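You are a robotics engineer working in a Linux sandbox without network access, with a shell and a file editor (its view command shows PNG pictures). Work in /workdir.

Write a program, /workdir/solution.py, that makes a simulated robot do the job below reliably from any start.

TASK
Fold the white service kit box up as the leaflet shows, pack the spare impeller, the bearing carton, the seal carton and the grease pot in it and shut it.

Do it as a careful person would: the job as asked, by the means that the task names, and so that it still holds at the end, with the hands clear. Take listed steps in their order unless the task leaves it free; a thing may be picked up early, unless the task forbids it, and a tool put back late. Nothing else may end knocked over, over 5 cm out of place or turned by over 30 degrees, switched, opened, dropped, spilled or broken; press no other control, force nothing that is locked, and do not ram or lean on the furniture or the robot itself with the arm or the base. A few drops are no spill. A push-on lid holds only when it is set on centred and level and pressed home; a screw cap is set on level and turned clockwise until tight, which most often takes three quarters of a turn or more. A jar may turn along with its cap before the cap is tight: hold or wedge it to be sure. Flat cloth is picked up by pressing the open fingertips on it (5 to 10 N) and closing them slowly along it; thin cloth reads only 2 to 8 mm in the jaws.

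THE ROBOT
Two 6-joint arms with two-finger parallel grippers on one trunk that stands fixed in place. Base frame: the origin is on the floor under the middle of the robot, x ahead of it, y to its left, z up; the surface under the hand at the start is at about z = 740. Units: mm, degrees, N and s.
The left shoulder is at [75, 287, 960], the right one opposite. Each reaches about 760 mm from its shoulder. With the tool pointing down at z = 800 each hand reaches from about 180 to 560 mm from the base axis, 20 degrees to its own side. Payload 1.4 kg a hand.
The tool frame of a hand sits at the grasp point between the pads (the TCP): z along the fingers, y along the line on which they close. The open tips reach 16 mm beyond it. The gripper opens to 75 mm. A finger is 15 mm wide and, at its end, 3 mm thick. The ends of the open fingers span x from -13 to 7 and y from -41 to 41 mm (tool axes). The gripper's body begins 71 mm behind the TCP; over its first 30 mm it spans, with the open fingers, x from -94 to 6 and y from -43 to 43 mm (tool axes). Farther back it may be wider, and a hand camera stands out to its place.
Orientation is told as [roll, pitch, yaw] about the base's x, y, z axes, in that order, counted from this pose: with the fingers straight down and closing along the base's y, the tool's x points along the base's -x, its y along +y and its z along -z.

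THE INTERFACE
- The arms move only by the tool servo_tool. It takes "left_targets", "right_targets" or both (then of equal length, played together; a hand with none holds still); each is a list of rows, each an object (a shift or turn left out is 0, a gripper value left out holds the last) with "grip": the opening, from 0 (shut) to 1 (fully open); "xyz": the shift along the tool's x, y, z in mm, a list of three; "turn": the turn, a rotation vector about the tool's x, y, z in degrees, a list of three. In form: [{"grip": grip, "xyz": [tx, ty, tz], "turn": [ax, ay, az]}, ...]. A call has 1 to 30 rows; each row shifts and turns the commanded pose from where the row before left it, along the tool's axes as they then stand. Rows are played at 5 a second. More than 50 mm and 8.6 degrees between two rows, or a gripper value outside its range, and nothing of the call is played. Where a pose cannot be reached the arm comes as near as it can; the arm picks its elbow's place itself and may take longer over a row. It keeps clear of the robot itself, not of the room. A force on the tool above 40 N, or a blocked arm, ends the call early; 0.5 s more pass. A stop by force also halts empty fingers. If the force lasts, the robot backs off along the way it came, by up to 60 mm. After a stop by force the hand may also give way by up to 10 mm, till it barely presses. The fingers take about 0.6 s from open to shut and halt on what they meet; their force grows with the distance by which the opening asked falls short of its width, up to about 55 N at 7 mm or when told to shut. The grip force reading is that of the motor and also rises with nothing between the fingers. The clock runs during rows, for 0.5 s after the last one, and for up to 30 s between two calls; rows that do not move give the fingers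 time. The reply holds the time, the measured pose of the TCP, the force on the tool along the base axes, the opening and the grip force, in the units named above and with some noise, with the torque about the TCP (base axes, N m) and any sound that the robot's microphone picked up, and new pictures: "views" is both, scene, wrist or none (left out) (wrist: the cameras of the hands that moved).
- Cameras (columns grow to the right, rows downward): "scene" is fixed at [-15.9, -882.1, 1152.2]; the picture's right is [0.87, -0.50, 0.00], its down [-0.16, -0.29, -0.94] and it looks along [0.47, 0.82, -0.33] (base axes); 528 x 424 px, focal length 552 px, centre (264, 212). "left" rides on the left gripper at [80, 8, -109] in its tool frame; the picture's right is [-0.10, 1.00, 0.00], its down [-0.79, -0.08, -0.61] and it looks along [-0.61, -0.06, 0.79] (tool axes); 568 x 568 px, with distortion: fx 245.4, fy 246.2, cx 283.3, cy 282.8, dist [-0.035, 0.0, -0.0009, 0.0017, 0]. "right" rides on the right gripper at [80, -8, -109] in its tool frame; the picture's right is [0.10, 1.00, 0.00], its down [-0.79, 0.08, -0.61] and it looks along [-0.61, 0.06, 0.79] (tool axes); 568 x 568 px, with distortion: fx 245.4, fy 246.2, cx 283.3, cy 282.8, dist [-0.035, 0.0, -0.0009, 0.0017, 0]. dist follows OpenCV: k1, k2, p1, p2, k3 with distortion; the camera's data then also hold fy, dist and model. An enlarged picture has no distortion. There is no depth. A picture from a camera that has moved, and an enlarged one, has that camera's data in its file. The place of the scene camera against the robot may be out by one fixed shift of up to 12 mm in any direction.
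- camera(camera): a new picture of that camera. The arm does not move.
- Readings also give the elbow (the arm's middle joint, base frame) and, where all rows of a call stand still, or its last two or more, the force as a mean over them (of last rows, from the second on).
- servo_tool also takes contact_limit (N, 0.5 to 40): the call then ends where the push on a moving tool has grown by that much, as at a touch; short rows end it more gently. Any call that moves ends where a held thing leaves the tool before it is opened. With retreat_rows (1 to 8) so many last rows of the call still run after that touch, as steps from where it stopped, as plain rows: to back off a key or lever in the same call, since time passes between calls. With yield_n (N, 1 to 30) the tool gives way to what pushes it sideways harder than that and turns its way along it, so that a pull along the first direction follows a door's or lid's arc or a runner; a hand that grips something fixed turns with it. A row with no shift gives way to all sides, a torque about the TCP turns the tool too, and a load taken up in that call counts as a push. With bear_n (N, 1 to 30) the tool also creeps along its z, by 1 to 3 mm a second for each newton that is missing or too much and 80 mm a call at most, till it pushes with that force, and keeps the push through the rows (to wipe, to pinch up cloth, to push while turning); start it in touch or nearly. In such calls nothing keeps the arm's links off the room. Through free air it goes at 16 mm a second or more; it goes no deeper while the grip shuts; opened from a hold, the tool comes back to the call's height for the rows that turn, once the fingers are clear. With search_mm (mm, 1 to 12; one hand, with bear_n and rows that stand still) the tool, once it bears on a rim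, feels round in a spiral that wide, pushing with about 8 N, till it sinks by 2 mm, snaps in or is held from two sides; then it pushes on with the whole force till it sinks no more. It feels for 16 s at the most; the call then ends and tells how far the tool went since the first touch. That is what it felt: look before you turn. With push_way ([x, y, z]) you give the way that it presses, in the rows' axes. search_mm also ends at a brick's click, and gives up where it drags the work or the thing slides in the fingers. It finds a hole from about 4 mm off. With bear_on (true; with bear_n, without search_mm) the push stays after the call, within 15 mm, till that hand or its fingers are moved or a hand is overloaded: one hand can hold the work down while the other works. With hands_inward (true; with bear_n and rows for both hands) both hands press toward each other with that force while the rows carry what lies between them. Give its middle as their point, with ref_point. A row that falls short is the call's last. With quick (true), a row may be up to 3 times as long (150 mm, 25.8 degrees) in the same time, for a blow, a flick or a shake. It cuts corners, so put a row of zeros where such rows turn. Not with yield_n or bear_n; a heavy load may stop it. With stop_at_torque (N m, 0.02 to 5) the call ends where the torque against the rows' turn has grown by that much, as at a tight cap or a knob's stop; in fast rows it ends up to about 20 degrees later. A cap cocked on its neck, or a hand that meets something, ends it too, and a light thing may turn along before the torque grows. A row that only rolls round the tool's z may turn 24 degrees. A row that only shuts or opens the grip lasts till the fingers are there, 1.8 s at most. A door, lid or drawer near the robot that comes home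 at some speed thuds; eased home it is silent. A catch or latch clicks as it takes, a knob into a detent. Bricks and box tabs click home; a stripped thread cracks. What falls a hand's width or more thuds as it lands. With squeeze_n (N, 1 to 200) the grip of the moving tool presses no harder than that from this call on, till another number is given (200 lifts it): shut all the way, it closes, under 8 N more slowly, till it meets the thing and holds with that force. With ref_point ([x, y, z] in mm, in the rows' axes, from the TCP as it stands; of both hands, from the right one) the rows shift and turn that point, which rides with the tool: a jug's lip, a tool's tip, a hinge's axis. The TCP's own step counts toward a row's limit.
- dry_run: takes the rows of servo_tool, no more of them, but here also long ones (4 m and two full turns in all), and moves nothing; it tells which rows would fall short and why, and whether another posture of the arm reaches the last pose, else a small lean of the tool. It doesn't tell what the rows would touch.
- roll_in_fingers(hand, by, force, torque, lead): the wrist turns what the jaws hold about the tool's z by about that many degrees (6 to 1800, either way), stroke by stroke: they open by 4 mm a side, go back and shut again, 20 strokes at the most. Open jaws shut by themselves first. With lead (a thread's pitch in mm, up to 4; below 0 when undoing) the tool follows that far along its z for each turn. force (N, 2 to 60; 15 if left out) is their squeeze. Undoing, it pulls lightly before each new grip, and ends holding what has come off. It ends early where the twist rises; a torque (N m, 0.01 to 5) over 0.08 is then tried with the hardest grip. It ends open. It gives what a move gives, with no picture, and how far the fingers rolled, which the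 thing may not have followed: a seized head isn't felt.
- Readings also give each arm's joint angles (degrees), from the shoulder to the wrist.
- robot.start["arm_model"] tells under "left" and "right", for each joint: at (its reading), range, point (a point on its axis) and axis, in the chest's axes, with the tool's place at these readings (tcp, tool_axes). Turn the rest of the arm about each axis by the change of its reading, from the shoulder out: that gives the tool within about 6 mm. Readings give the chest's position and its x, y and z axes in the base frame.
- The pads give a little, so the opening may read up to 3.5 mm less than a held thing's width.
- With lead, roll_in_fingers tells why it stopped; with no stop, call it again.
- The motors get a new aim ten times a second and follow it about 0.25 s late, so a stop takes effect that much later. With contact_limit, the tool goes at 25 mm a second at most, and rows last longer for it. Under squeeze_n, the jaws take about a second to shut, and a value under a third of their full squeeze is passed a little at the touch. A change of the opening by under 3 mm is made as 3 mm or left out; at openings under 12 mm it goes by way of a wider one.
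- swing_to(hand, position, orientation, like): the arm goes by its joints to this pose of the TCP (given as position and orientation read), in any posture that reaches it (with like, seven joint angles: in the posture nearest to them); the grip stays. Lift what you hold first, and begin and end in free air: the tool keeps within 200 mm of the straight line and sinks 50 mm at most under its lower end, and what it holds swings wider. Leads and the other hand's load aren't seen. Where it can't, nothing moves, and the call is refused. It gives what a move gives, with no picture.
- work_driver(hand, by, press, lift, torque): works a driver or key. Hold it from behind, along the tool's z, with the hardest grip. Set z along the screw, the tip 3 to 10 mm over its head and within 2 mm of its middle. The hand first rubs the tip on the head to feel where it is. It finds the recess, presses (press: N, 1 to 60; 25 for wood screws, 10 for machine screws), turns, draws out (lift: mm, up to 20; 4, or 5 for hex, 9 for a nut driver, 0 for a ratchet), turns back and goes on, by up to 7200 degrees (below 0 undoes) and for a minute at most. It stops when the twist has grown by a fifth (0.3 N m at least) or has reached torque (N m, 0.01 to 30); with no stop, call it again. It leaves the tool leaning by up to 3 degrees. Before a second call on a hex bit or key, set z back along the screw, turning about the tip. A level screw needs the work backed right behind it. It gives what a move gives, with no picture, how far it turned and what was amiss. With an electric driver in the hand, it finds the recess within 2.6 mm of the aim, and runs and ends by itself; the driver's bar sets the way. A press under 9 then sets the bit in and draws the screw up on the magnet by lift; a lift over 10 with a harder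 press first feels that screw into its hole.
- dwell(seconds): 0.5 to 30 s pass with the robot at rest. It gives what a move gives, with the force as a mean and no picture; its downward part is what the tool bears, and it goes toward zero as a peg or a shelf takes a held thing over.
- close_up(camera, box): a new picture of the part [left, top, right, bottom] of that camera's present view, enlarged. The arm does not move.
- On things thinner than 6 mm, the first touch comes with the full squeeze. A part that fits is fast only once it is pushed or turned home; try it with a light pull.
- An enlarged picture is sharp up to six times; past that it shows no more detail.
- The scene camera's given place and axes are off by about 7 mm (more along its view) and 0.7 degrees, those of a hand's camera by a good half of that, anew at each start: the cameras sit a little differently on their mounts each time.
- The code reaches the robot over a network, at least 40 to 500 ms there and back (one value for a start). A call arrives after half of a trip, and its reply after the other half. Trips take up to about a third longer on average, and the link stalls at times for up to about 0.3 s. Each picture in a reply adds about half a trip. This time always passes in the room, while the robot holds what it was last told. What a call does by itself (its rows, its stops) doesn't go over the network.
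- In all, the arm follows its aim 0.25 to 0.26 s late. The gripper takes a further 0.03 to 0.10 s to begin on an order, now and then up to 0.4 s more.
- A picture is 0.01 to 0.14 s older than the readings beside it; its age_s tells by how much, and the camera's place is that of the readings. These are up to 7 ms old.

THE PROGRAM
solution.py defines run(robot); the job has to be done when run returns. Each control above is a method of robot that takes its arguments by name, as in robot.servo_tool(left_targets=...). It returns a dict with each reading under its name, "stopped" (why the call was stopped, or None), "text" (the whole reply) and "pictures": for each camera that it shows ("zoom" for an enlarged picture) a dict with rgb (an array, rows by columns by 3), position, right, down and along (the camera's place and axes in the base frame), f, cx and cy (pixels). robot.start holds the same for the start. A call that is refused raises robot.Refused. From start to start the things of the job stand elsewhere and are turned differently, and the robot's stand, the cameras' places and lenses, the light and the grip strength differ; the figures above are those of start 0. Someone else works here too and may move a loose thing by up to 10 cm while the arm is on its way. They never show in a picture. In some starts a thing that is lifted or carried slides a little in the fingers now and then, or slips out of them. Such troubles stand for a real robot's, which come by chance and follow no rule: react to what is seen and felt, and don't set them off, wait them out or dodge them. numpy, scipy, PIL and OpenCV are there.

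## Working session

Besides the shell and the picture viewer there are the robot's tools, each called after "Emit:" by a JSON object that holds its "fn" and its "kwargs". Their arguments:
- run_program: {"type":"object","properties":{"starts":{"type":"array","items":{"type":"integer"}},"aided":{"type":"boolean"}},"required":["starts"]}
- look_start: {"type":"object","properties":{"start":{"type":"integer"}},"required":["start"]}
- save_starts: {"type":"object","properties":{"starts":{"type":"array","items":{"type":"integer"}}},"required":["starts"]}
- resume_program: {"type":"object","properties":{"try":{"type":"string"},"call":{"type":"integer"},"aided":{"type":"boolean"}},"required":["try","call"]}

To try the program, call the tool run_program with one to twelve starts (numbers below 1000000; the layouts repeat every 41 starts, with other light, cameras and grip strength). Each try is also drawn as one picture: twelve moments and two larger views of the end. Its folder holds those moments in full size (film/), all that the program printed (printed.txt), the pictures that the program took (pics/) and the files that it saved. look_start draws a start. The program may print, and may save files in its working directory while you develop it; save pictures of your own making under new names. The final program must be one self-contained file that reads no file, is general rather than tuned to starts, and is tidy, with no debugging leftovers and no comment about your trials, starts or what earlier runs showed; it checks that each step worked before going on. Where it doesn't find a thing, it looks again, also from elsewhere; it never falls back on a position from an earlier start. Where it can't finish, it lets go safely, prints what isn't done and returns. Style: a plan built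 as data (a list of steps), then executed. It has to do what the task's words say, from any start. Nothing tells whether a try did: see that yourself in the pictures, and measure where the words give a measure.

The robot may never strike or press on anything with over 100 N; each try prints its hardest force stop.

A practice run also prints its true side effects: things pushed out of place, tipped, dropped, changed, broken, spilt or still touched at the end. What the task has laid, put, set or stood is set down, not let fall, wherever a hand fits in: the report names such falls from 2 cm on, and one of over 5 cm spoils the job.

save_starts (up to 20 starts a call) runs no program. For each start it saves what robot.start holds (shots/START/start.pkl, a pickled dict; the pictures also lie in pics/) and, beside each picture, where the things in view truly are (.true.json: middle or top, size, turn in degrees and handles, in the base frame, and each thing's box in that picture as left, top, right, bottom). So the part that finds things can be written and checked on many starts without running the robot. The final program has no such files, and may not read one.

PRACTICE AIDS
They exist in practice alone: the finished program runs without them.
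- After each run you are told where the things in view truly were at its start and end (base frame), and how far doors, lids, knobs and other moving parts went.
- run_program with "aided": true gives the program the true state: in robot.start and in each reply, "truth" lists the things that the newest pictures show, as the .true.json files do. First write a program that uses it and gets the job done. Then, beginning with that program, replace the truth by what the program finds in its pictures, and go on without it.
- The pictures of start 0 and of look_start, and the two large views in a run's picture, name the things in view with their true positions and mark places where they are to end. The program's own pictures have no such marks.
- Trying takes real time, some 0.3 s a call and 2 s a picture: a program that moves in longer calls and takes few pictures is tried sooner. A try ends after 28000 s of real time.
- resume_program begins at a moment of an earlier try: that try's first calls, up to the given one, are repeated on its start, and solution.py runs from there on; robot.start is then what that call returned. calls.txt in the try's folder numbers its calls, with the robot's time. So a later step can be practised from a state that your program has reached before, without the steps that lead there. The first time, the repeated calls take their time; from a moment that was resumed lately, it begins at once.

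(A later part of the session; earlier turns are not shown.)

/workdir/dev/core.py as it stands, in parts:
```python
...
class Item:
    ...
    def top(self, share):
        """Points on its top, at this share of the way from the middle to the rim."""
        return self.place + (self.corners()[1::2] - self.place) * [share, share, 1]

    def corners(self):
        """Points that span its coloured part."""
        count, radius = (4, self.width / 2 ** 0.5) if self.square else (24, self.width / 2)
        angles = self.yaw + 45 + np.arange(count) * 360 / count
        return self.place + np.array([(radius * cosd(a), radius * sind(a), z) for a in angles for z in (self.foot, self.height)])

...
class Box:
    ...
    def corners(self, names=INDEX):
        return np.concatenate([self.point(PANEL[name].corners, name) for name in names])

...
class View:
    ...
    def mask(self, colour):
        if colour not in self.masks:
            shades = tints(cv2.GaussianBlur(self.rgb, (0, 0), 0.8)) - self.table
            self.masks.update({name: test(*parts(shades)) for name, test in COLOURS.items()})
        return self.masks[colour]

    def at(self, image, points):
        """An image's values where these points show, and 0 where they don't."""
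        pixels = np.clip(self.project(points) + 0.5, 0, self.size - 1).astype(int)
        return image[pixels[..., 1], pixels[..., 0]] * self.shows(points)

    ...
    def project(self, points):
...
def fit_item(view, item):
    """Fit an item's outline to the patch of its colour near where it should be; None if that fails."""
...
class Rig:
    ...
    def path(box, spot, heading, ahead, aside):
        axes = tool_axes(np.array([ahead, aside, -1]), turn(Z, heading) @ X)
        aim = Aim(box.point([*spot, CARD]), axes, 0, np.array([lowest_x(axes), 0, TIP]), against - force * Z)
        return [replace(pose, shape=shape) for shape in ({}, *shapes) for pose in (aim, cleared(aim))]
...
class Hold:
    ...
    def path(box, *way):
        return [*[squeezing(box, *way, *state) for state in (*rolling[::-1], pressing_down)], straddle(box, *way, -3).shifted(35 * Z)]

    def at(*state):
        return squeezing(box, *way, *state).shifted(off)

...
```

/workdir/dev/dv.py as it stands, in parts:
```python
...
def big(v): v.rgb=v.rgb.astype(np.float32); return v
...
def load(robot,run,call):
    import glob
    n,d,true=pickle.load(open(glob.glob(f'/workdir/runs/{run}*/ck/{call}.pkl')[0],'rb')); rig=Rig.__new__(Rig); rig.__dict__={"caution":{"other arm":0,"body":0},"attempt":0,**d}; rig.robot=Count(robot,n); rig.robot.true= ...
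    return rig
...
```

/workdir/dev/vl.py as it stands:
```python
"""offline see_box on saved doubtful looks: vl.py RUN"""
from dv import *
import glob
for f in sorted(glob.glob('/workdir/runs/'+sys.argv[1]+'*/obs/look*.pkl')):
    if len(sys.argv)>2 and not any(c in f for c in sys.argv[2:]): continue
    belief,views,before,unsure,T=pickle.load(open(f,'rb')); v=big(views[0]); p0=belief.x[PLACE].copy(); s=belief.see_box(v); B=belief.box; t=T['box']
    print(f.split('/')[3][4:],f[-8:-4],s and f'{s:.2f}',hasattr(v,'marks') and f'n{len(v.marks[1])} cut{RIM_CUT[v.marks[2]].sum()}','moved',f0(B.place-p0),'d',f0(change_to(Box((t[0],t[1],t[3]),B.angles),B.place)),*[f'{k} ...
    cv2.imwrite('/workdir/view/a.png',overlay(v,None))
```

```bash
cd /workdir; cat src/p2_sight.py
```

```text
# --------------------------------------------------------------------------- seeing

def rim_samples():
    """Points along the panels' rims: place, outward normal, panel and whether the rim is cut."""
    rims = []
    for i, panel in enumerate(PANELS):
        for k, (a, b) in enumerate(zip(panel.corners, np.roll(panel.corners, -1, 0))):
            rims.append((a, b, panel.normals[k], i, k not in panel.creases))
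    for s in (-1, 1):
        rims.append(([36 * s, -77.1, CARD / 2], [70 * s, -77.1, CARD / 2], -Y, 0, True))
    samples = []
    for a, b, normal, i, cut in rims:
        a, b = np.array(a, float), np.array(b, float)
        count = int((norm(b - a) - 3) / 5)
        for t in (np.arange(count) + 0.8) / (count + 0.6):
            p = a + (b - a) * t
            on_tab = PANELS[i].name == "inner wall" and p[1] < -192 and 33 < abs(p[0]) < 73
            if not on_tab:
                samples.append((p, normal, i, cut))
    return [np.array(column) for column in zip(*samples)]


def lineage():
    """For each panel, the creases that move it."""
    table = np.zeros((len(PANELS), len(PANELS)), bool)
    for i, panel in enumerate(PANELS[1:], 1):
        table[i] = table[INDEX[panel.parent]]
        table[i, i] = True
    return table


RIM, RIM_NORMAL, RIM_PANEL, RIM_CUT = rim_samples()
MOVED_BY = lineage()


def tints(rgb):
    """Colours as red against green, blue against green and brightness, in logarithms."""
    red, green, blue = parts(np.log(rgb + 6))
    return np.stack([red - green, blue - green, (red + green + blue) / 3], -1)


COLOURS = {     # tests on a pixel's tints, counted from those of the table
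    "table": lambda red, blue, light: (abs(red) < 0.08) & (abs(blue) < 0.08) & (abs(light + 0.12) < 0.58),
    "card": lambda red, blue, light: (abs(red - 0.17) < 0.15) & (abs(blue + 0.19) < 0.17) & (red - blue > 0.15) & (light > -0.2),
    "black": lambda red, blue, light: (light + blue - red < -0.75) & (abs(red - 0.1) < 0.25) & (blue > -0.4),
    "green": lambda red, blue, light: (red < -0.2) & (blue < -0.25),
    "orange": lambda red, blue, light: (red > 0.4) & (blue < -0.5),
    "red": lambda red, blue, light: (red > 0.5) & (blue > -0.4)}


class View:
    """A picture with its camera's place."""

    def __init__(self, picture):
        self.rgb = np.asarray(picture["rgb"], np.float32)
        self.eye = np.array(picture["position"], float)
        self.axes = np.c_[picture["right"], picture["down"], picture["along"]]
        self.focal = np.array([picture["f"], picture.get("fy", picture["f"])])
        self.centre = np.array([picture["cx"], picture["cy"]])
        self.dist = picture.get("dist", [0] * 5)
        self.size = np.array(self.rgb.shape[1::-1])
        self.arms = None        # the pixels that the arms may cover
        self.source = None      # the camera's name, the link angles and the camera's stated mount
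        self.table = None       # the table's tints in this camera
        self.masks = {}

    @cached_property
    def red(self):
        return gaussian_filter(self.rgb[..., 0], 0.6)

    @cached_property
    def bright(self):
        return max(np.percentile(self.red, 97), 120)

    def mask(self, colour):
        if colour not in self.masks:
            shades = tints(cv2.GaussianBlur(self.rgb, (0, 0), 0.8)) - self.table
            self.masks.update({name: test(*parts(shades)) for name, test in COLOURS.items()})
        return self.masks[colour]

    def at(self, image, points):
        """An image's values where these points show, and 0 where they don't."""
        pixels = np.clip(self.project(points) + 0.5, 0, self.size - 1).astype(int)
        return image[pixels[..., 1], pixels[..., 0]] * self.shows(points)

    def table_tints(self):
        """The table is the bluest large thing ahead of the robot."""
        points = grid(range(340, 700, 10), range(-500, 500, 10), TABLE)
        rgb = np.stack([self.at(self.rgb[..., k], points).ravel() for k in range(3)], 1)
        shades = tints(rgb[rgb.max(1) > 80])
        blue = shades[:, 1] - shades[:, 0]
        return np.median(shades[(blue >= np.percentile(blue, 70)) & (blue <= np.percentile(blue, 95))], 0)

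    def project(self, points):
        d = (points - self.eye) @ self.axes
        x, y = parts(d[..., :2] / np.maximum(d[..., 2:], 1))
        k1, k2, p1, p2, _ = self.dist
        rr = np.minimum(x * x + y * y, 4)
        gain = 1 + k1 * rr + k2 * rr * rr
        bent = [x * gain + 2 * p1 * x * y + p2 * (rr + 2 * x * x), y * gain + p1 * (rr + 2 * y * y) + 2 * p2 * x * y]
        return np.stack(bent, -1) * self.focal + self.centre

    def rays(self, pixels):
        matrix = np.array([[self.focal[0], 0, self.centre[0]], [0, self.focal[1], self.centre[1]], [0, 0, 1]])
        xy = cv2.undistortPoints(np.array(pixels, float).reshape(-1, 1, 2), matrix, np.array(self.dist, float))[:, 0]
        return np.c_[xy, np.ones(len(xy))] @ self.axes.T

    def on_level(self, pixels, z):
        rays = self.rays(pixels)
        return self.eye + rays * ((z - self.eye[2]) / rays[:, 2:])

    def shows(self, points, border=0):
        d, pixels = points - self.eye, self.project(points)
        ahead = d @ self.axes[:, 2] > np.maximum(20, 0.5 * norm(d))
        return ahead & (pixels > border).all(-1) & (pixels < self.size - 1 - border).all(-1)

    def mark_arms(self, segments, cell=8):
        pixels = grid(*(np.arange(cell / 2, size + cell / 2, cell) for size in self.size[::-1]), 0)[..., 1::-1]
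        rays = unit(self.rays(pixels))
        lengths = (self.eye[2] - TABLE) / np.maximum(-rays[:, 2:], 0.25)
        ends = self.eye + np.stack([35 * rays, lengths * rays], 1)
        covered = (segment_gaps(ends[:, None, None], segments) < RADII + 4).any((1, 2)).reshape(pixels.shape[:2])
        self.arms = covered.repeat(cell, 0).repeat(cell, 1)[:self.size[1], :self.size[0]]

    def window(self, points, spare):
        """The square part of the picture that shows these points with some mm to spare."""
        pixels = np.clip(self.project(points[:, None] + spare * np.r_[np.eye(3), -np.eye(3)]).reshape(-1, 2), 0, self.size)
        width = np.clip(np.ptp(pixels, axis=0).max(), 95, self.size.min())
        corner = np.clip((pixels.min(0) + pixels.max(0) - width) / 2, 0, self.size - width)
        return [*corner, *corner + width]


def search_box(views, box, xs, ys, yaws):
    """The place, among these, at which the box's shape covers the most card and the least table."""
    flat = grid(range(-168, 169, 24), range(-216, 370, 24), CARD / 2).reshape(-1, 3)
    gaps = Box((0, 0, 0), 0 * box.angles).distances(flat + TABLE * Z)
    inside = np.array([box.point(p, PANELS[i].name) for p, i in zip(flat, gaps.argmin(0))])[gaps.min(0) < 0]
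    around = box.point(grid(range(-180, 181, 20), range(-230, 380, 20), 0).reshape(-1, 3))
    around = around[abs(box.distances(around).min(0) - 20) < 12]
    places = grid(xs, ys, yaws).reshape(-1, 3)
    scores = np.zeros(len(places))
    for view in views:
        evidence = cv2.GaussianBlur(view.mask("card") - view.mask("table").astype(np.float32), (0, 0), 2)
        bare = around[np.isinf(box.hits(view.eye, around)).all(0)]
        local, signs = box.local(np.r_[inside, bare]), np.r_[np.ones(len(inside)), -2 * np.ones(len(bare))]
        for yaw in yaws:
            chosen = places[:, 2] == yaw
            points = local @ turn(Z, yaw).T + (places[chosen] * [1, 1, 0] + TABLE * Z)[:, None]
            scores[chosen] += view.at(evidence, points) @ signs
    return places[scores.argmax()]


def find_box(views, box, yaws, reach=220):
    """The box's rough place, from a coarse search and a finer one."""
    steps = np.arange(-reach, reach + 1, 20)
    x, y, yaw = search_box(views, box, box.place[0] + steps, box.place[1] + steps, yaws)
    steps = np.arange(-4, 5)
    return search_box(views, box, x + 5 * steps, y + 5 * steps, yaw + 1.5 * steps)


def bare_table(views, points):
    """Whether any of the views shows the table at these points."""
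    return np.any([view.at(view.mask("table"), points) for view in views], 0)


def find_bench(views, box):
    """Find the table's near edge and the leaflet's foot where the bare table ends."""
    cell = 4
    points = grid(np.arange(100, 1000, cell), np.arange(-640, 641, cell), TABLE)
    blank = box.distances(points.reshape(-1, 3)).min(0).reshape(points.shape[:2]) < 8
    bare = bare_table(views, points)
    share = bare[:, abs(points[0, :, 1]) < 480].mean(1)
    edge = max(range(6, 80), key=lambda i: share[i:i + 3].sum() - share[i - 6:i].sum())
    half = LEAFLET_WIDTH / 2
    outside = np.r_[grid((-18, -6), np.linspace(-half, half, 20), 0).reshape(-1, 3),
                    grid((10, 30, 50), (-half - 10, half + 10), 0).reshape(-1, 3)]
    inside = grid((6, 20, 50), np.linspace(8 - half, half - 8, 20), 0).reshape(-1, 3)
    places, best = grid(np.arange(480, 860, cell), np.arange(-300, 301, 10), TABLE).reshape(-1, 3), (-np.inf,)
    for yaw in range(-30, 31, 2):
        cells = ((places[:, None] + np.r_[outside, inside] @ turn(Z, yaw).T - points[0, 0]) / cell + 0.5).astype(int)
        free = (bare | blank)[np.minimum(cells[..., 0], len(bare) - 1), cells[..., 1]]
        scores = free[:, :len(outside)].sum(1) - free[:, len(outside):].sum(1)
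        best = max(best, (scores.max(), *places[scores.argmax(), :2], yaw))
    roomy = cv2.erode(bare.astype(np.uint8), np.ones((21, 21)), borderValue=0)[::6, ::6] > 0
    return Bench(points[edge, 0, 0], np.array(best[1:], float), points[::6, ::6][roomy])


def find_item(views, item, bench, box):
    """Where the views agree on a patch of the item's colour and size on table or card, or None."""
    cell = 4
    points = grid(np.arange(bench.edge - 60, 900, cell), np.arange(-700, 701, cell), TABLE + (item.foot + item.height) / 2)
    distance = norm(grid(range(-14, 15), range(-14, 15), 0)) * cell
    disc, ring = (part / part.sum() for part in (distance < 0.45 * item.width, abs(distance - item.width / 2 - 22) < 6))
    scores = 0
    for view in views:
        own, table, card = (view.at(view.mask(colour) & ~view.arms, points).astype(np.float32) for colour in (item.colour, "table", "card"))
        patch = np.maximum(cv2.filter2D(own, -1, disc - 1.5 * ring), 0)
        scores += patch * cv2.filter2D(table + card, -1, ring) - 0.5 * cv2.filter2D(table, -1, disc)
    hopeful = (scores > 0.15) & (bench.leaflet_room(points) > 0)
    points, scores = points[hopeful], scores[hopeful]
    standing = [box.corners([name])[:, 2].max() > TABLE + 12 for name in INDEX]
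    scores[(box.distances(points)[standing] < 0.4 * item.width).any(0)] *= 0.1      # shadows lie there
    for place in item.missed:
        scores[norm(points - place) < 30] *= 0.3
    return points[scores.argmax()] * [1, 1, 0] + TABLE * Z if len(points) else None


def fit_item(view, item):
    """Fit an item's outline to the patch of its colour near where it should be; None if that fails."""
    scale = view.focal[0] / norm(item.place - view.eye)
    ring = item.place + np.array([(45 * cosd(a), 45 * sind(a), 0) for a in range(0, 360, 5)])
    shade = (tints(view.rgb) - view.table * [1, 1, 0]) @ [-1, 1, 1]
    view.table = np.r_[view.table[:2], np.percentile(view.at(shade, ring), 60) + 0.2]      # black is told from what lies round it
    patch = (view.mask(item.colour) & ~view.arms).astype(np.uint8)
    patch = cv2.morphologyEx(patch, cv2.MORPH_OPEN, np.ones((int(scale) + 1,) * 2))
    count, labels, stats, middles = cv2.connectedComponentsWithStats(cv2.dilate(patch, np.ones((int(10 * scale),) * 2)))
    off = norm(middles - view.project(item.place + Z * item.height / 2)) / scale
    near = [k for k in range(1, count) if off[k] < 45 and stats[k, cv2.CC_STAT_AREA] > (20 * scale) ** 2]
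    if not near:
        return None
    pixels = np.argwhere(np.isin(labels, near) & (patch > 0))[:, ::-1]
    ways = np.array([(cosd(a), sind(a)) for a in range(0, 360, 10)])
    extents = (pixels @ ways.T).max(0)

    def placed(x):
        return replace(item, place=np.array([x[0], x[1], item.place[2]]), yaw=x[2])

    def misses(x):
        return ((view.project(placed(x).corners()) @ ways.T).max(0) - extents) / scale - x[3]

    middle = view.on_level(pixels.mean(0), item.place[2] + item.height / 2)[0]
    fit = min((least_squares(misses, [*middle[:2], yaw, 0], loss="soft_l1") for yaw in (1, 31, 61)), key=lambda fit: fit.cost)
    return placed(fit.x) if abs(fit.x[3]) < 3.5 and np.std(fit.fun) < 2.5 else None


@dataclass
class Rims:
    """Points of the panels' rims that a picture should show."""
    index: np.ndarray
    points: np.ndarray
    out: np.ndarray         # the way off the panel
    along: np.ndarray
    thickness: np.ndarray   # of the cut face as seen, mm
    lit: np.ndarray         # whether the panel's face looks up, and so is brighter than all beside it


def visible_rims(view, box, chosen):
    """Those of the chosen rim points at which the shade should change."""
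    index = np.flatnonzero(chosen)
    panels, cut = RIM_PANEL[index], RIM_CUT[index]
    turns = box.turns[panels]
    points, out = apply(turns, RIM[index]) + box.shifts[panels], apply(turns, RIM_NORMAL[index])
    inner = np.sign(((view.eye - box.shifts) * box.turns[:, :, 2]).sum(1))[:, None]
    faces = box.turns[:, :, 2] * inner
    points = points + (faces[panels] - out * inner[panels] * ~cut[:, None]) * CARD / 2
    sight, distance = unit(view.eye - points), norm(view.eye - points)
    facing, thickness = (sight * faces[panels]).sum(1), np.maximum((sight * out).sum(1), 0) * CARD * cut
    seen = view.shows(points, 8) & (facing > 0.17) & ~view.at(view.arms, points)
    seen &= box.hits(view.eye, points - 2 * out).min(0) > 1 - 2 / distance
    behind = box.hits(view.eye, points + 3.5 * unit(out - sight * (sight * out).sum(1)[:, None]))
    unlike = np.isinf(behind.min(0)) | (abs(faces[behind.argmin(0), 2] - faces[panels, 2]) > 0.5)
    seen &= unlike | (thickness * view.focal[0] / distance > 0.9) | (cut & (panels == 0))
    return Rims(*(a[seen] for a in (index, points, out, cross(turns[:, :, 2], out), thickness, faces[panels, 2] > 0.8)))


def rim_steps(view, rims, reach):
    """Look across each rim for the change of shade: pixel normal, offset of the change and whether there is one.

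    The picture gets darker where a cut face begins, or brighter where it ends."""
    pixels = view.project(rims.points)
    tangent = unit(view.project(rims.points + rims.along) - pixels)
    normal = tangent[:, ::-1] * [1, -1]
    normal *= np.sign(((view.project(rims.points + rims.out) - pixels) * normal).sum(1))[:, None]
    span = int(np.ceil(reach.max())) + 2
    offsets = np.arange(-2 * span, 2 * span + 1) / 2

    def drops(skip):
        spots = pixels[:, None] + normal[:, None] * (offsets + skip[:, None])[..., None]
        red = np.mean([map_coordinates(view.red, parts(spots + way * tangent[:, None])[::-1], order=1, mode="nearest") for way in (-1.5, 0, 1.5)], 0)
        return (red[:, :-4] - red[:, 4:]) / (np.maximum(red[:, :-4], red[:, 4:]) + 20), red[:, :-4]

    (darker, inner), (beyond, _) = drops(0 * rims.thickness), drops(rims.thickness * view.focal[0] / norm(rims.points - view.eye))
    step = np.where(rims.lit[:, None], darker * (inner > 0.55 * view.bright), np.maximum(darker, 0) - np.minimum(beyond, 0))
    offsets = offsets[2:-2]
    best = (np.minimum(step, 0.3 + 0.1 * step) * np.exp(-(offsets / reach[:, None]) ** 2)
            * (abs(offsets) <= reach[:, None])).argmax(1)
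    rows = np.arange(len(best))
    for _ in range(2):
        best = np.clip(best, 1, len(offsets) - 2)
        best = best - 1 + np.stack([step[rows, best + k] for k in (-1, 0, 1)]).argmax(0)
    best = np.clip(best, 1, len(offsets) - 2)
    a, b, c = (step[rows, best + k] for k in (-1, 0, 1))
    return normal, offsets[best] + np.clip(0.25 * (a - c) / (a - 2 * b + c - 1e-6), -0.5, 0.5), b > np.where(rims.lit, 0.1, 0.07)


def moved_rims(creases):
    return MOVED_BY[:, [INDEX[name] for name in creases]].any(1)[RIM_PANEL]


def rim_score(views, box, creases):
    """How well the rims that these creases move match the pictures."""
    score = 0.0
    for view in views:
        rims = visible_rims(view, box, moved_rims(creases))
        if len(rims.index):
            reach = np.maximum(2, 2.2 * view.focal[0] / norm(rims.points - view.eye))
            _, offset, found = rim_steps(view, rims, reach)
            score += (found * np.clip(1.1 - 0.5 * (offset / reach) ** 2, 0, 1) - 0.45).sum()
            score -= (view.at(view.mask("table"), rims.points - 6 * rims.out) * np.where(rims.lit, 1, 0.3)).sum()
    return score


def find_shape(views, boxes, creases):
    """Starting from each of these shapes, turn crease after crease to where the most rim shows.

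    A crease is also turned against its parent's, which shifts the panels beyond it without turning them."""
    moves = []
    for turns in (np.arange(-120, 121, 3), np.arange(-6, 6.1, 1.5)):
        for name in sorted(creases, key=INDEX.get):
            parent = PANEL[name].parent
            moves.append(({name: 1}, turns))
            if parent in creases and PANEL[name].axis @ PANEL[parent].axis > 0.9 and min(PANEL[name].width, PANEL[parent].width) > 20:
                moves.append(({parent: -1, name: 1}, np.arange(-12, 12.1, 1.5)))
    found = []
    for start in boxes:
        def score(bent, names):
            return rim_score(views, bent, names) - np.minimum(((bent.angles - start.angles) / 10) ** 2, 7).sum()
        box = start
        for senses, turns in moves:
            shapes = ({name: box.angle(name) + sense * by for name, sense in senses.items()} for by in turns)
            box = max([box] + [box.folded(shape) for shape in shapes if all(-22 < angle < 122 for angle in shape.values())],
                      key=lambda bent: score(bent, senses))
        found.append((score(box, creases), box))
    return max(found, key=lambda entry: entry[0])[1]


ARM_SPREAD = [0.6, 0.7, 0.8, 1.8, 1.5, 2.8,     # joint offsets, degrees
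              2, 2, 2, 0.6, 1.2,                # shift and tilt of the shoulder
              3, 3, 3.5, 0.3, 0.3, 0.3]         # shift and turn of the camera on its mount
SLOT = {"left": slice(0, 17), "right": slice(17, 34), "scene": slice(34, 40)}
PLACE, ANGLES = slice(40, 43), slice(43, 43 + len(PANELS))
SILHOUETTE_TIP = np.array([3.7, FULL_OPENING / 2 + 2.5, TIP])


class Belief:
    """A Kalman filter over the errors of the arms and cameras and the state of the box."""

    def __init__(self):
        self.x = np.zeros(ANGLES.stop)
        self.cov = np.diag(np.r_[ARM_SPREAD * 2, [9] * 3, [0.7] * 3, [8, 8, 3], [0.03] * len(PANELS)] ** 2)

    @property
    def box(self):
        return Box(self.x[PLACE], self.x[ANGLES])

    def loosen(self, index, value, spread):
        if value is not None:
            self.x[index] = value
        self.cov[index, :] = self.cov[:, index] = 0
        self.cov[index, index] = spread ** 2

    def expect(self, name, angle, spread):
        self.loosen(ANGLES.start + INDEX[name], angle, spread)

    def nudged(self, shift, yaw):
        """The box may have slid by about this much."""
        self.cov[PLACE, PLACE] += np.diag([shift, shift, yaw]) ** 2

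    def true_pose(self, hand, q, x=None):
        """Where the tool is when the links stand at the angles q, offsets aside."""
        errors = (self.x if x is None else x)[SLOT[hand]]
        p, axes = chain(hand, q + errors[:6])[:2]
        tilt = spin([*errors[9:11], 0])
        return shoulder(hand) + errors[6:9] + tilt @ (p - shoulder(hand)), tilt @ axes

    def link_angles(self, hand, p, axes):
        """The inverse of true_pose."""
        errors = self.x[SLOT[hand]]
        tilt = spin([*errors[9:11], 0])
        return joints_for(hand, shoulder(hand) + (p - shoulder(hand) - errors[6:9]) @ tilt, tilt.T @ axes) - errors[:6]

    def camera(self, name, q, mount, x):
        """A camera's true place and axes; mount is its stated pose on the tool or in the room."""
        errors = x[SLOT[name]][-6:]
        p, axes = (np.zeros(3), np.eye(3)) if name == "scene" else self.true_pose(name, q, x)
        return p + axes @ (mount[0] + errors[:3]), axes @ spin(errors[3:]) @ mount[1]

    def absorb(self, jacobian, prior, change, information):
        """Take in a fit whose parameters had this prior covariance and moved by `change`."""
        gain = self.cov @ jacobian.T
        self.x += gain @ np.linalg.solve(prior, change)
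        self.cov -= gain @ np.linalg.solve(np.eye(len(prior)) + information @ prior, information) @ gain.T
        self.cov = (self.cov + self.cov.T) / 2

    def see_fingers(self, view):
        """The two open fingertips in the hand's own picture tell how its camera sits."""
        hand, _, mount = view.source
        dark = cv2.morphologyEx((view.rgb.max(2) < 100).astype(np.uint8), cv2.MORPH_OPEN, np.ones((5, 5)))
        labels = cv2.connectedComponents(dark)[1]
        local = copy(view)

        def pixels(x):
            errors = x[SLOT[hand]][-6:]
            local.eye, local.axes = mount[0] + errors[:3], spin(errors[3:]) @ mount[1]
            return local.project(SILHOUETTE_TIP * [[1, -1, 1], [1, 1, 1]]).ravel()

        found, middle = [], view.size[0] // 2
        for half, left in ((labels[:, :middle], 0), (labels[:, middle:], middle)):
            root = half[-5][half[-5] > 0]
            if not len(root):
                return False
            rows, columns = np.nonzero(half == np.bincount(root).argmax())
            found += [columns[rows <= rows.min() + 4].mean() + left, rows.min() - 0.5]
        miss = found - pixels(self.x)
        jacobian = np.array([pixels(self.x + 0.01 * e) - pixels(self.x) for e in np.eye(len(self.x))]).T * 100
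        total = jacobian @ self.cov @ jacobian.T + np.eye(4) * 1.5 ** 2
        if miss @ np.linalg.solve(total, miss) > 25:
            return False
        gain = self.cov @ jacobian.T @ np.linalg.inv(total)
        self.x += gain @ miss
        self.cov -= gain @ jacobian @ self.cov
        return True

    def see_box(self, view, unsure=()):
        """Fit the box's rims to a picture, but for those that unsure creases move.

        Returns the share of them that was found, or None if hardly any is in view."""
        name, q, mount = view.source
        eye, axes = self.camera(name, q, mount, self.x)
        jacobian = np.zeros((9 + len(PANELS), len(self.x)))
        jacobian[6:, PLACE.start:] = np.eye(3 + len(PANELS))
        for i in range(SLOT[name].start, SLOT[name].stop):
            moved = self.camera(name, q, mount, self.x + 0.01 * np.eye(len(self.x))[i])
            jacobian[:6, i] = np.r_[moved[0] - eye, rotvec(moved[1] @ axes.T)] * 100
        noise = np.r_[[0.5] * 3, [0.12] * 3, [0.02] * 3, [0.02] * len(PANELS)] ** 2
        prior = jacobian @ self.cov @ jacobian.T + np.diag(noise)
        start = np.r_[np.zeros(6), self.x[PLACE.start:]]
        y, spread, inverse = start.copy(), prior, np.linalg.inv(prior)
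        for share in (0.3, 0.4, 0.5, 0.6, 1, 1, 1):
            view.eye, view.axes = eye + y[:3], spin(y[3:6]) @ axes
            box = Box(y[6:9], y[9:])
            rims = visible_rims(view, box, ~moved_rims(unsure))
            index, points = rims.index, rims.points
            if len(index) < 12:
                return None
            pixels = view.project(points)
            gradient = np.stack([view.project(points + 0.1 * e) - pixels for e in np.eye(3)], -1) * 10
            motion = np.einsum("nij,nkj->nki", gradient, self.rim_motion(view, box, index, points))
            tangent = unit(view.project(points + rims.along) - pixels)
            across = np.einsum("nki,ni->nk", motion, tangent[:, ::-1] * [1, -1])
            doubt = np.sqrt(np.einsum("nk,kl,nl->n", across, spread, across))
            scale = np.maximum(norm(gradient[:, 0]), 1)
            normal, offset, found = rim_steps(view, rims, np.clip(2.5 * doubt + 1.5 * scale, 3, 45))
            across = np.einsum("nki,ni->nk", motion, normal)
            sigma = scale * np.where(RIM_CUT[index], np.where(rims.lit, 0.9, 1.4), 2.5)
            move = np.zeros(len(y))
            for width in (3, 1.5, 0.8, 0.5, 0.4):
                miss = (offset - across @ move) / (0.5 * sigma + 0.5 * doubt * max(width - 0.5, 0))
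                weight = found / sigma ** 2 / (1 + miss ** 2) ** 2
                information = across.T @ (across * weight[:, None])
                move = np.linalg.solve(information + inverse, across.T @ (weight * offset) + inverse @ (start - y))
            y += move
            spread = (1 - share) ** 2 * spread + np.linalg.inv(information + inverse)
        good = found & (abs(offset - across @ move) < 0.9 * sigma)
        view.marks = points, good, index, offset / scale
        worth = np.where(RIM_CUT[index], 1, 0.25)       # a crease shows only where the light falls well
        if worth @ good >= max(10, 0.45 * worth.sum()):
            self.absorb(jacobian, prior, y - start, information)
        return worth @ good / worth.sum() if worth.sum() > 15 else None

    @staticmethod
    def rim_motion(view, box, index, points):
        """How rim points move against the camera with each parameter of the fit."""
        count, degree = len(points), np.pi / 180
        hinges = np.array([box.point(panel.hinge, panel.name) for panel in PANELS])
        axes = np.array([box.way(panel.axis, panel.name) for panel in PANELS])
        return np.concatenate([
            np.broadcast_to(-np.eye(3), (count, 3, 3)),
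            -cross(np.eye(3)[None], (points - view.eye)[:, None]) * degree,
            np.broadcast_to(np.eye(3)[:2], (count, 2, 3)),
            cross(Z, points - box.origin)[:, None] * degree,
            cross(axes[None], points[:, None] - hinges) * degree * MOVED_BY[RIM_PANEL[index]][..., None]], 1)
```

```bash
cd /workdir; export OMP_NUM_THREADS=1; python3 dev/vl.py 081_start9 look0491; cp view/a.png view/a1.png; python3 dev/vl.py 081_start4 look0354; cp view/a.png view/a2.png; python3 dev/vl.py 081_start4 look0433; cp view/a.png view/a3.png;  python3 dev/vl.py 081_start1 look0857; python3 - <<'EOF'
import cv2,numpy as np
ims=[cv2.resize(cv2.imread(f'/workdir/view/{n}.png'),(560,560)) for n in ('a1','a2','a3','a')]
cv2.imwrite('/workdir/view/b.png',np.vstack([np.hstack(ims[:2]),np.hstack(ims[2:])]))
EOF
```

```text
start9 0491 0.25 n249 cut69 moved 0,0,0 d 5,7,0 WT=79/88
start4 0354 0.38 n93 cut62 moved 0,0,0 d -13,-1,0 LFE=90/94 WT=79/89
start4 0433 0.25 n223 cut138 moved 0,0,0 d -14,1,-0 LFE=90/94 WT=79/88
start1 0857 0.38 n126 cut32 moved 0,0,0 d -16,-2,-1 WT=83/91 BW=44/48 RFE=90/94
```

View /workdir/view/b.png

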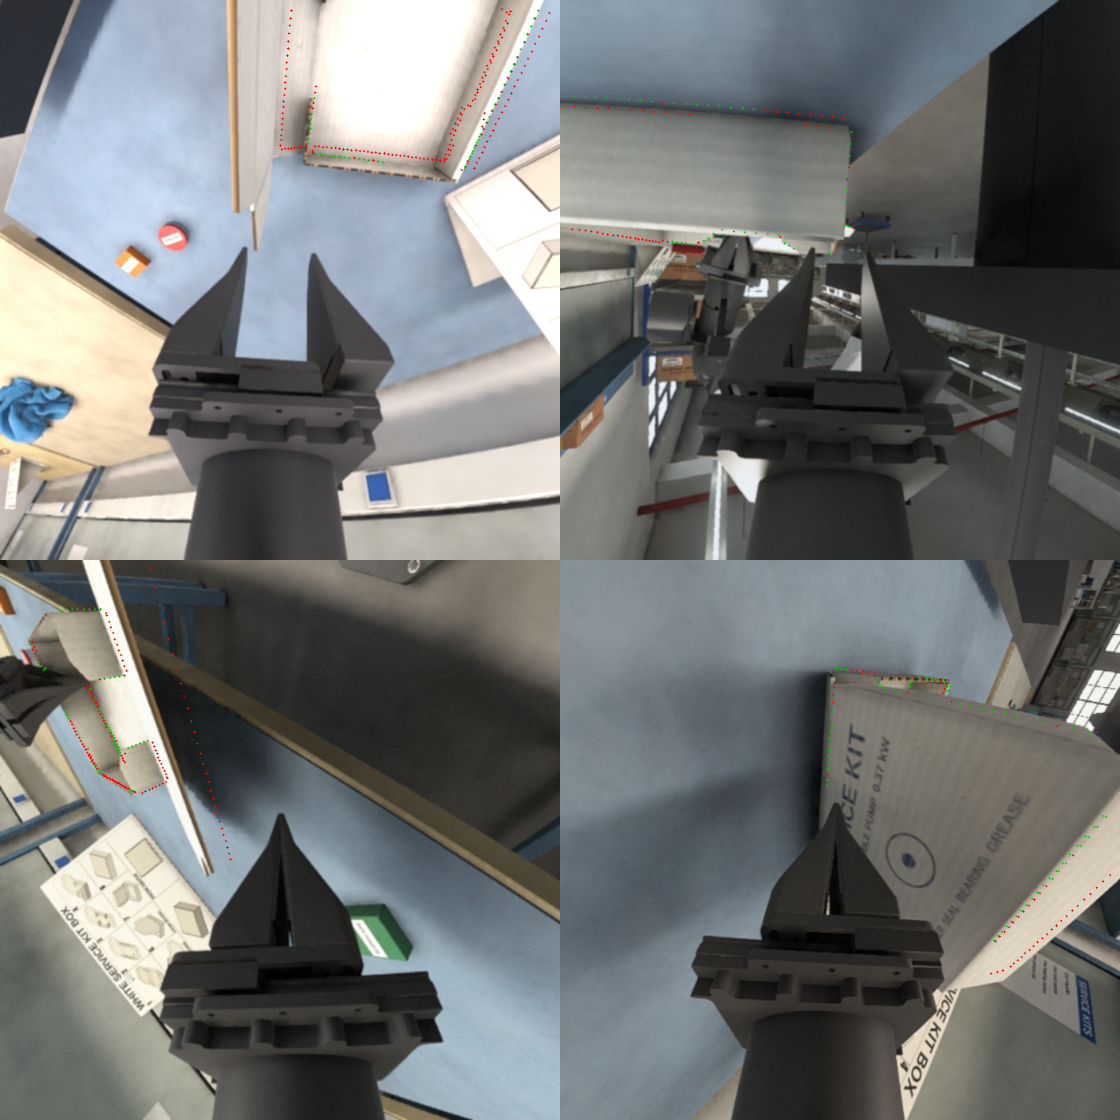

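```bash
cd /workdir; dev/seg 081_start20 437 451 150 | grep -v "travel" | cut -c1-140; grep -E "^(SEEN 437|SEEN 43|SEEN 48|  pair)" runs/081_start27/log.txt | sed -n '16,21p' | cut -c1-150; dev/seg 081_start27 486 500 150 | grep -v "travel" | cut -c1-140 | head -12; echo; dev/seg 081_start30 579 600 150 | grep -E "ITEM|shift|set_d|imp" | cut -c1-150; grep -h "travel.* box" runs/08[01]*/log.txt | cut -c1-140 | awk '$1>3' | head -8
```

```text
437tr l@373,-87,261 e1,2,1 F0,1,-1 w74/0
SEEN 449 t1033 s0.49 RFE=90/94 @388,-47,121 d0,0,-1
SAYS 449 fold the left wing in: the box can't be made out
SEEN 451 t1033 s0.84 BW=47 FL=1 LID=39 LW=1 @388,-47,121 d2,-1,-1
  choose ('left', (0, -83.2, -1, -30))
  pair ('left', ('right side', -15, -1, 55), (((-14.9), (110.4)), 90, -0.2, 0.4))
  pair ('right', (-45, -1, -40, 0), ((45, -40), 90, -0.2, -0.8))
  pair ('right', (((-123.0), 274), -1, 0, 0, 0), ((55, -10), 90, -0.2, -0.4))
  pair ('right', (((123.0), 274), 1, 15, 20, 0), ((55, -45), 90, -0.2, -0.4))
  pair ('right', ((40, 329), -1, -45, 0, -12), ((-55, -45), 135, 0.1, -0.4))
  pair ('right', (0, -1, 0, -30), (0, 1, -20))
SEEN 498 t1081 s0.16 WT=81/89 @404,-16,134 d-4,4,-0
SAYS 498 fold the left wing in: the box can't be made out
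SEEN 500 t1081 s0.75 BW=47 FL=1 LID=39 LW=1 WT=81/89 @404,-16,134 d-4,3,0
  pair ('right', (((-123.0), 274), -1, 0, 0, 0), ((55, -10), 90, -0.2, -0.4))

STEP 579 pack the impeller
ITEM 581 impe l off2 @311,491,740 d-13,-2 y-15 tilt0
586sh l@-107,509,39 e0,4,-1 F0,0,2 w52/17 imp323,494,789,105,0
589tr l@-49,37,65 e-5,7,-18 r2,2,0 F-2,0,0 w52/17 imp344,23,816,-19,3
591se l@-44,34,11 e0,4,-4 F-1,1,-1 w52/17 imp348,21,762,-19,1
592se l@-44,34,1 e0,4,-2 F-1,1,-10 w52/17 imp348,20,752,-19,1
ITEM 596 impe l none False False
592 travel r@-183,-258,261 e2,0,1 r0,0,0 F0,-1,1 w75/0 box387,-17,741,17,0
1255 travel r@-102,329,271 e4,0,11 r0,1,0 F1,0,0 w75/0 box369,9,741,162,0
521 travel r@-235,-260,262 e0,1,2 r0,0,-0 F0,1,2 w75/0 box396,1,741,22,0 RBE=90
391 travel l@238,-273,263 e-3,-2,3 r0,0,-0 F1,1,-0 w75/0 box421,-4,741,157,0 BW=90
389 travel l@235,-275,262 e-2,1,2 r0,0,-1 F1,1,-1 w75/0 box421,-16,741,159,0 LID=31 BW=90
513 travel l@279,-238,266 e-1,1,6 r0,0,0 F0,0,1 w75/0 box423,-4,741,156,0 LID=31 LBE=90
```

```bash
cd /workdir; cat dev/vi.py; export OMP_NUM_THREADS=1; python3 - <<'EOF'
import sys; sys.path.insert(0,'/workdir/dev')
from dv import *
ims=[]
for c in ('0596','0605','0612'):
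    v,item,t=pickle.load(open(f'/workdir/runs/081_start30/obs/item{c}.pkl','rb')); v=big(v); print(item.place,t)
    r=fit_item(v,item); im=np.clip(v.rgb[...,::-1],0,255).astype(np.uint8).copy()
    m=v.mask('black'); im2=im.copy(); im2[m]=(0,0,255); im2[v.arms]=im2[v.arms]//2+np.array([0,100,0],np.uint8)
    for u in v.project(item.corners()): cv2.circle(im,tuple(int(x) for x in u),1,(0,255,0),-1)
    ims.append(np.vstack([cv2.resize(im,(380,380)),cv2.resize(im2,(380,380))])); print(r and r.place, v.at(m,item.top(.75)).mean())
cv2.imwrite('/workdir/view/b.png',np.hstack(ims))
EOF
```

```text
"""offline check of fit_item on saved close views: vi.py GLOB [show]"""
from dv import *
import glob
ims=[]
for f in sorted(glob.glob('/workdir/runs/'+sys.argv[1])):
    v,item,t=pickle.load(open(f,'rb')); big(v); r=fit_item(v,item)
    s=f.split('/')[3][4:]+' '+f[-8:-4]+' '+item.name[:4]+(' none' if r is None else f' d{f0(r.place[:2]-t[:2])}' if t else ' ?')
    if r is None or len(sys.argv)>3: print(s)
    if r is None or len(sys.argv)>3:
        im=overlay(v,None); m=cv2.resize(v.mask(item.colour).astype(np.uint8),im.shape[1::-1]); c,_=cv2.findContours(m,cv2.RETR_LIST,cv2.CHAIN_APPROX_NONE); cv2.drawContours(im,c,-1,(0,255,255),1)
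        m=cv2.resize(v.arms.astype(np.uint8),im.shape[1::-1]); c,_=cv2.findContours(m,cv2.RETR_LIST,cv2.CHAIN_APPROX_NONE); cv2.drawContours(im,c,-1,(255,0,255),1)
        for u in v.project((r or item).corners()): cv2.circle(im,tuple(int(c*1.25) for c in u),2,(0,0,255),-1)
        ims.append(cv2.resize(im,(330,330)))
if len(sys.argv)>2 and ims:
    ims=eval('ims['+sys.argv[2]+']'); ims+=[ims[0]*0]*(-len(ims)%3)
    cv2.imwrite('/workdir/view/a.png',np.vstack([np.hstack(ims[i:i+3]) for i in range(0,len(ims),3)]))
[340.2  13.4 743. ] (347.0, 19.0, 752.0, -19.0, 0)
None 0.5833333333333334
[312.  24. 743.] (347.0, 19.0, 752.0, -19.0, 0)
None 0.25
[244. 316. 740.] (347.0, 19.0, 752.0, -19.0, 0)
None 0.4583333333333333
```

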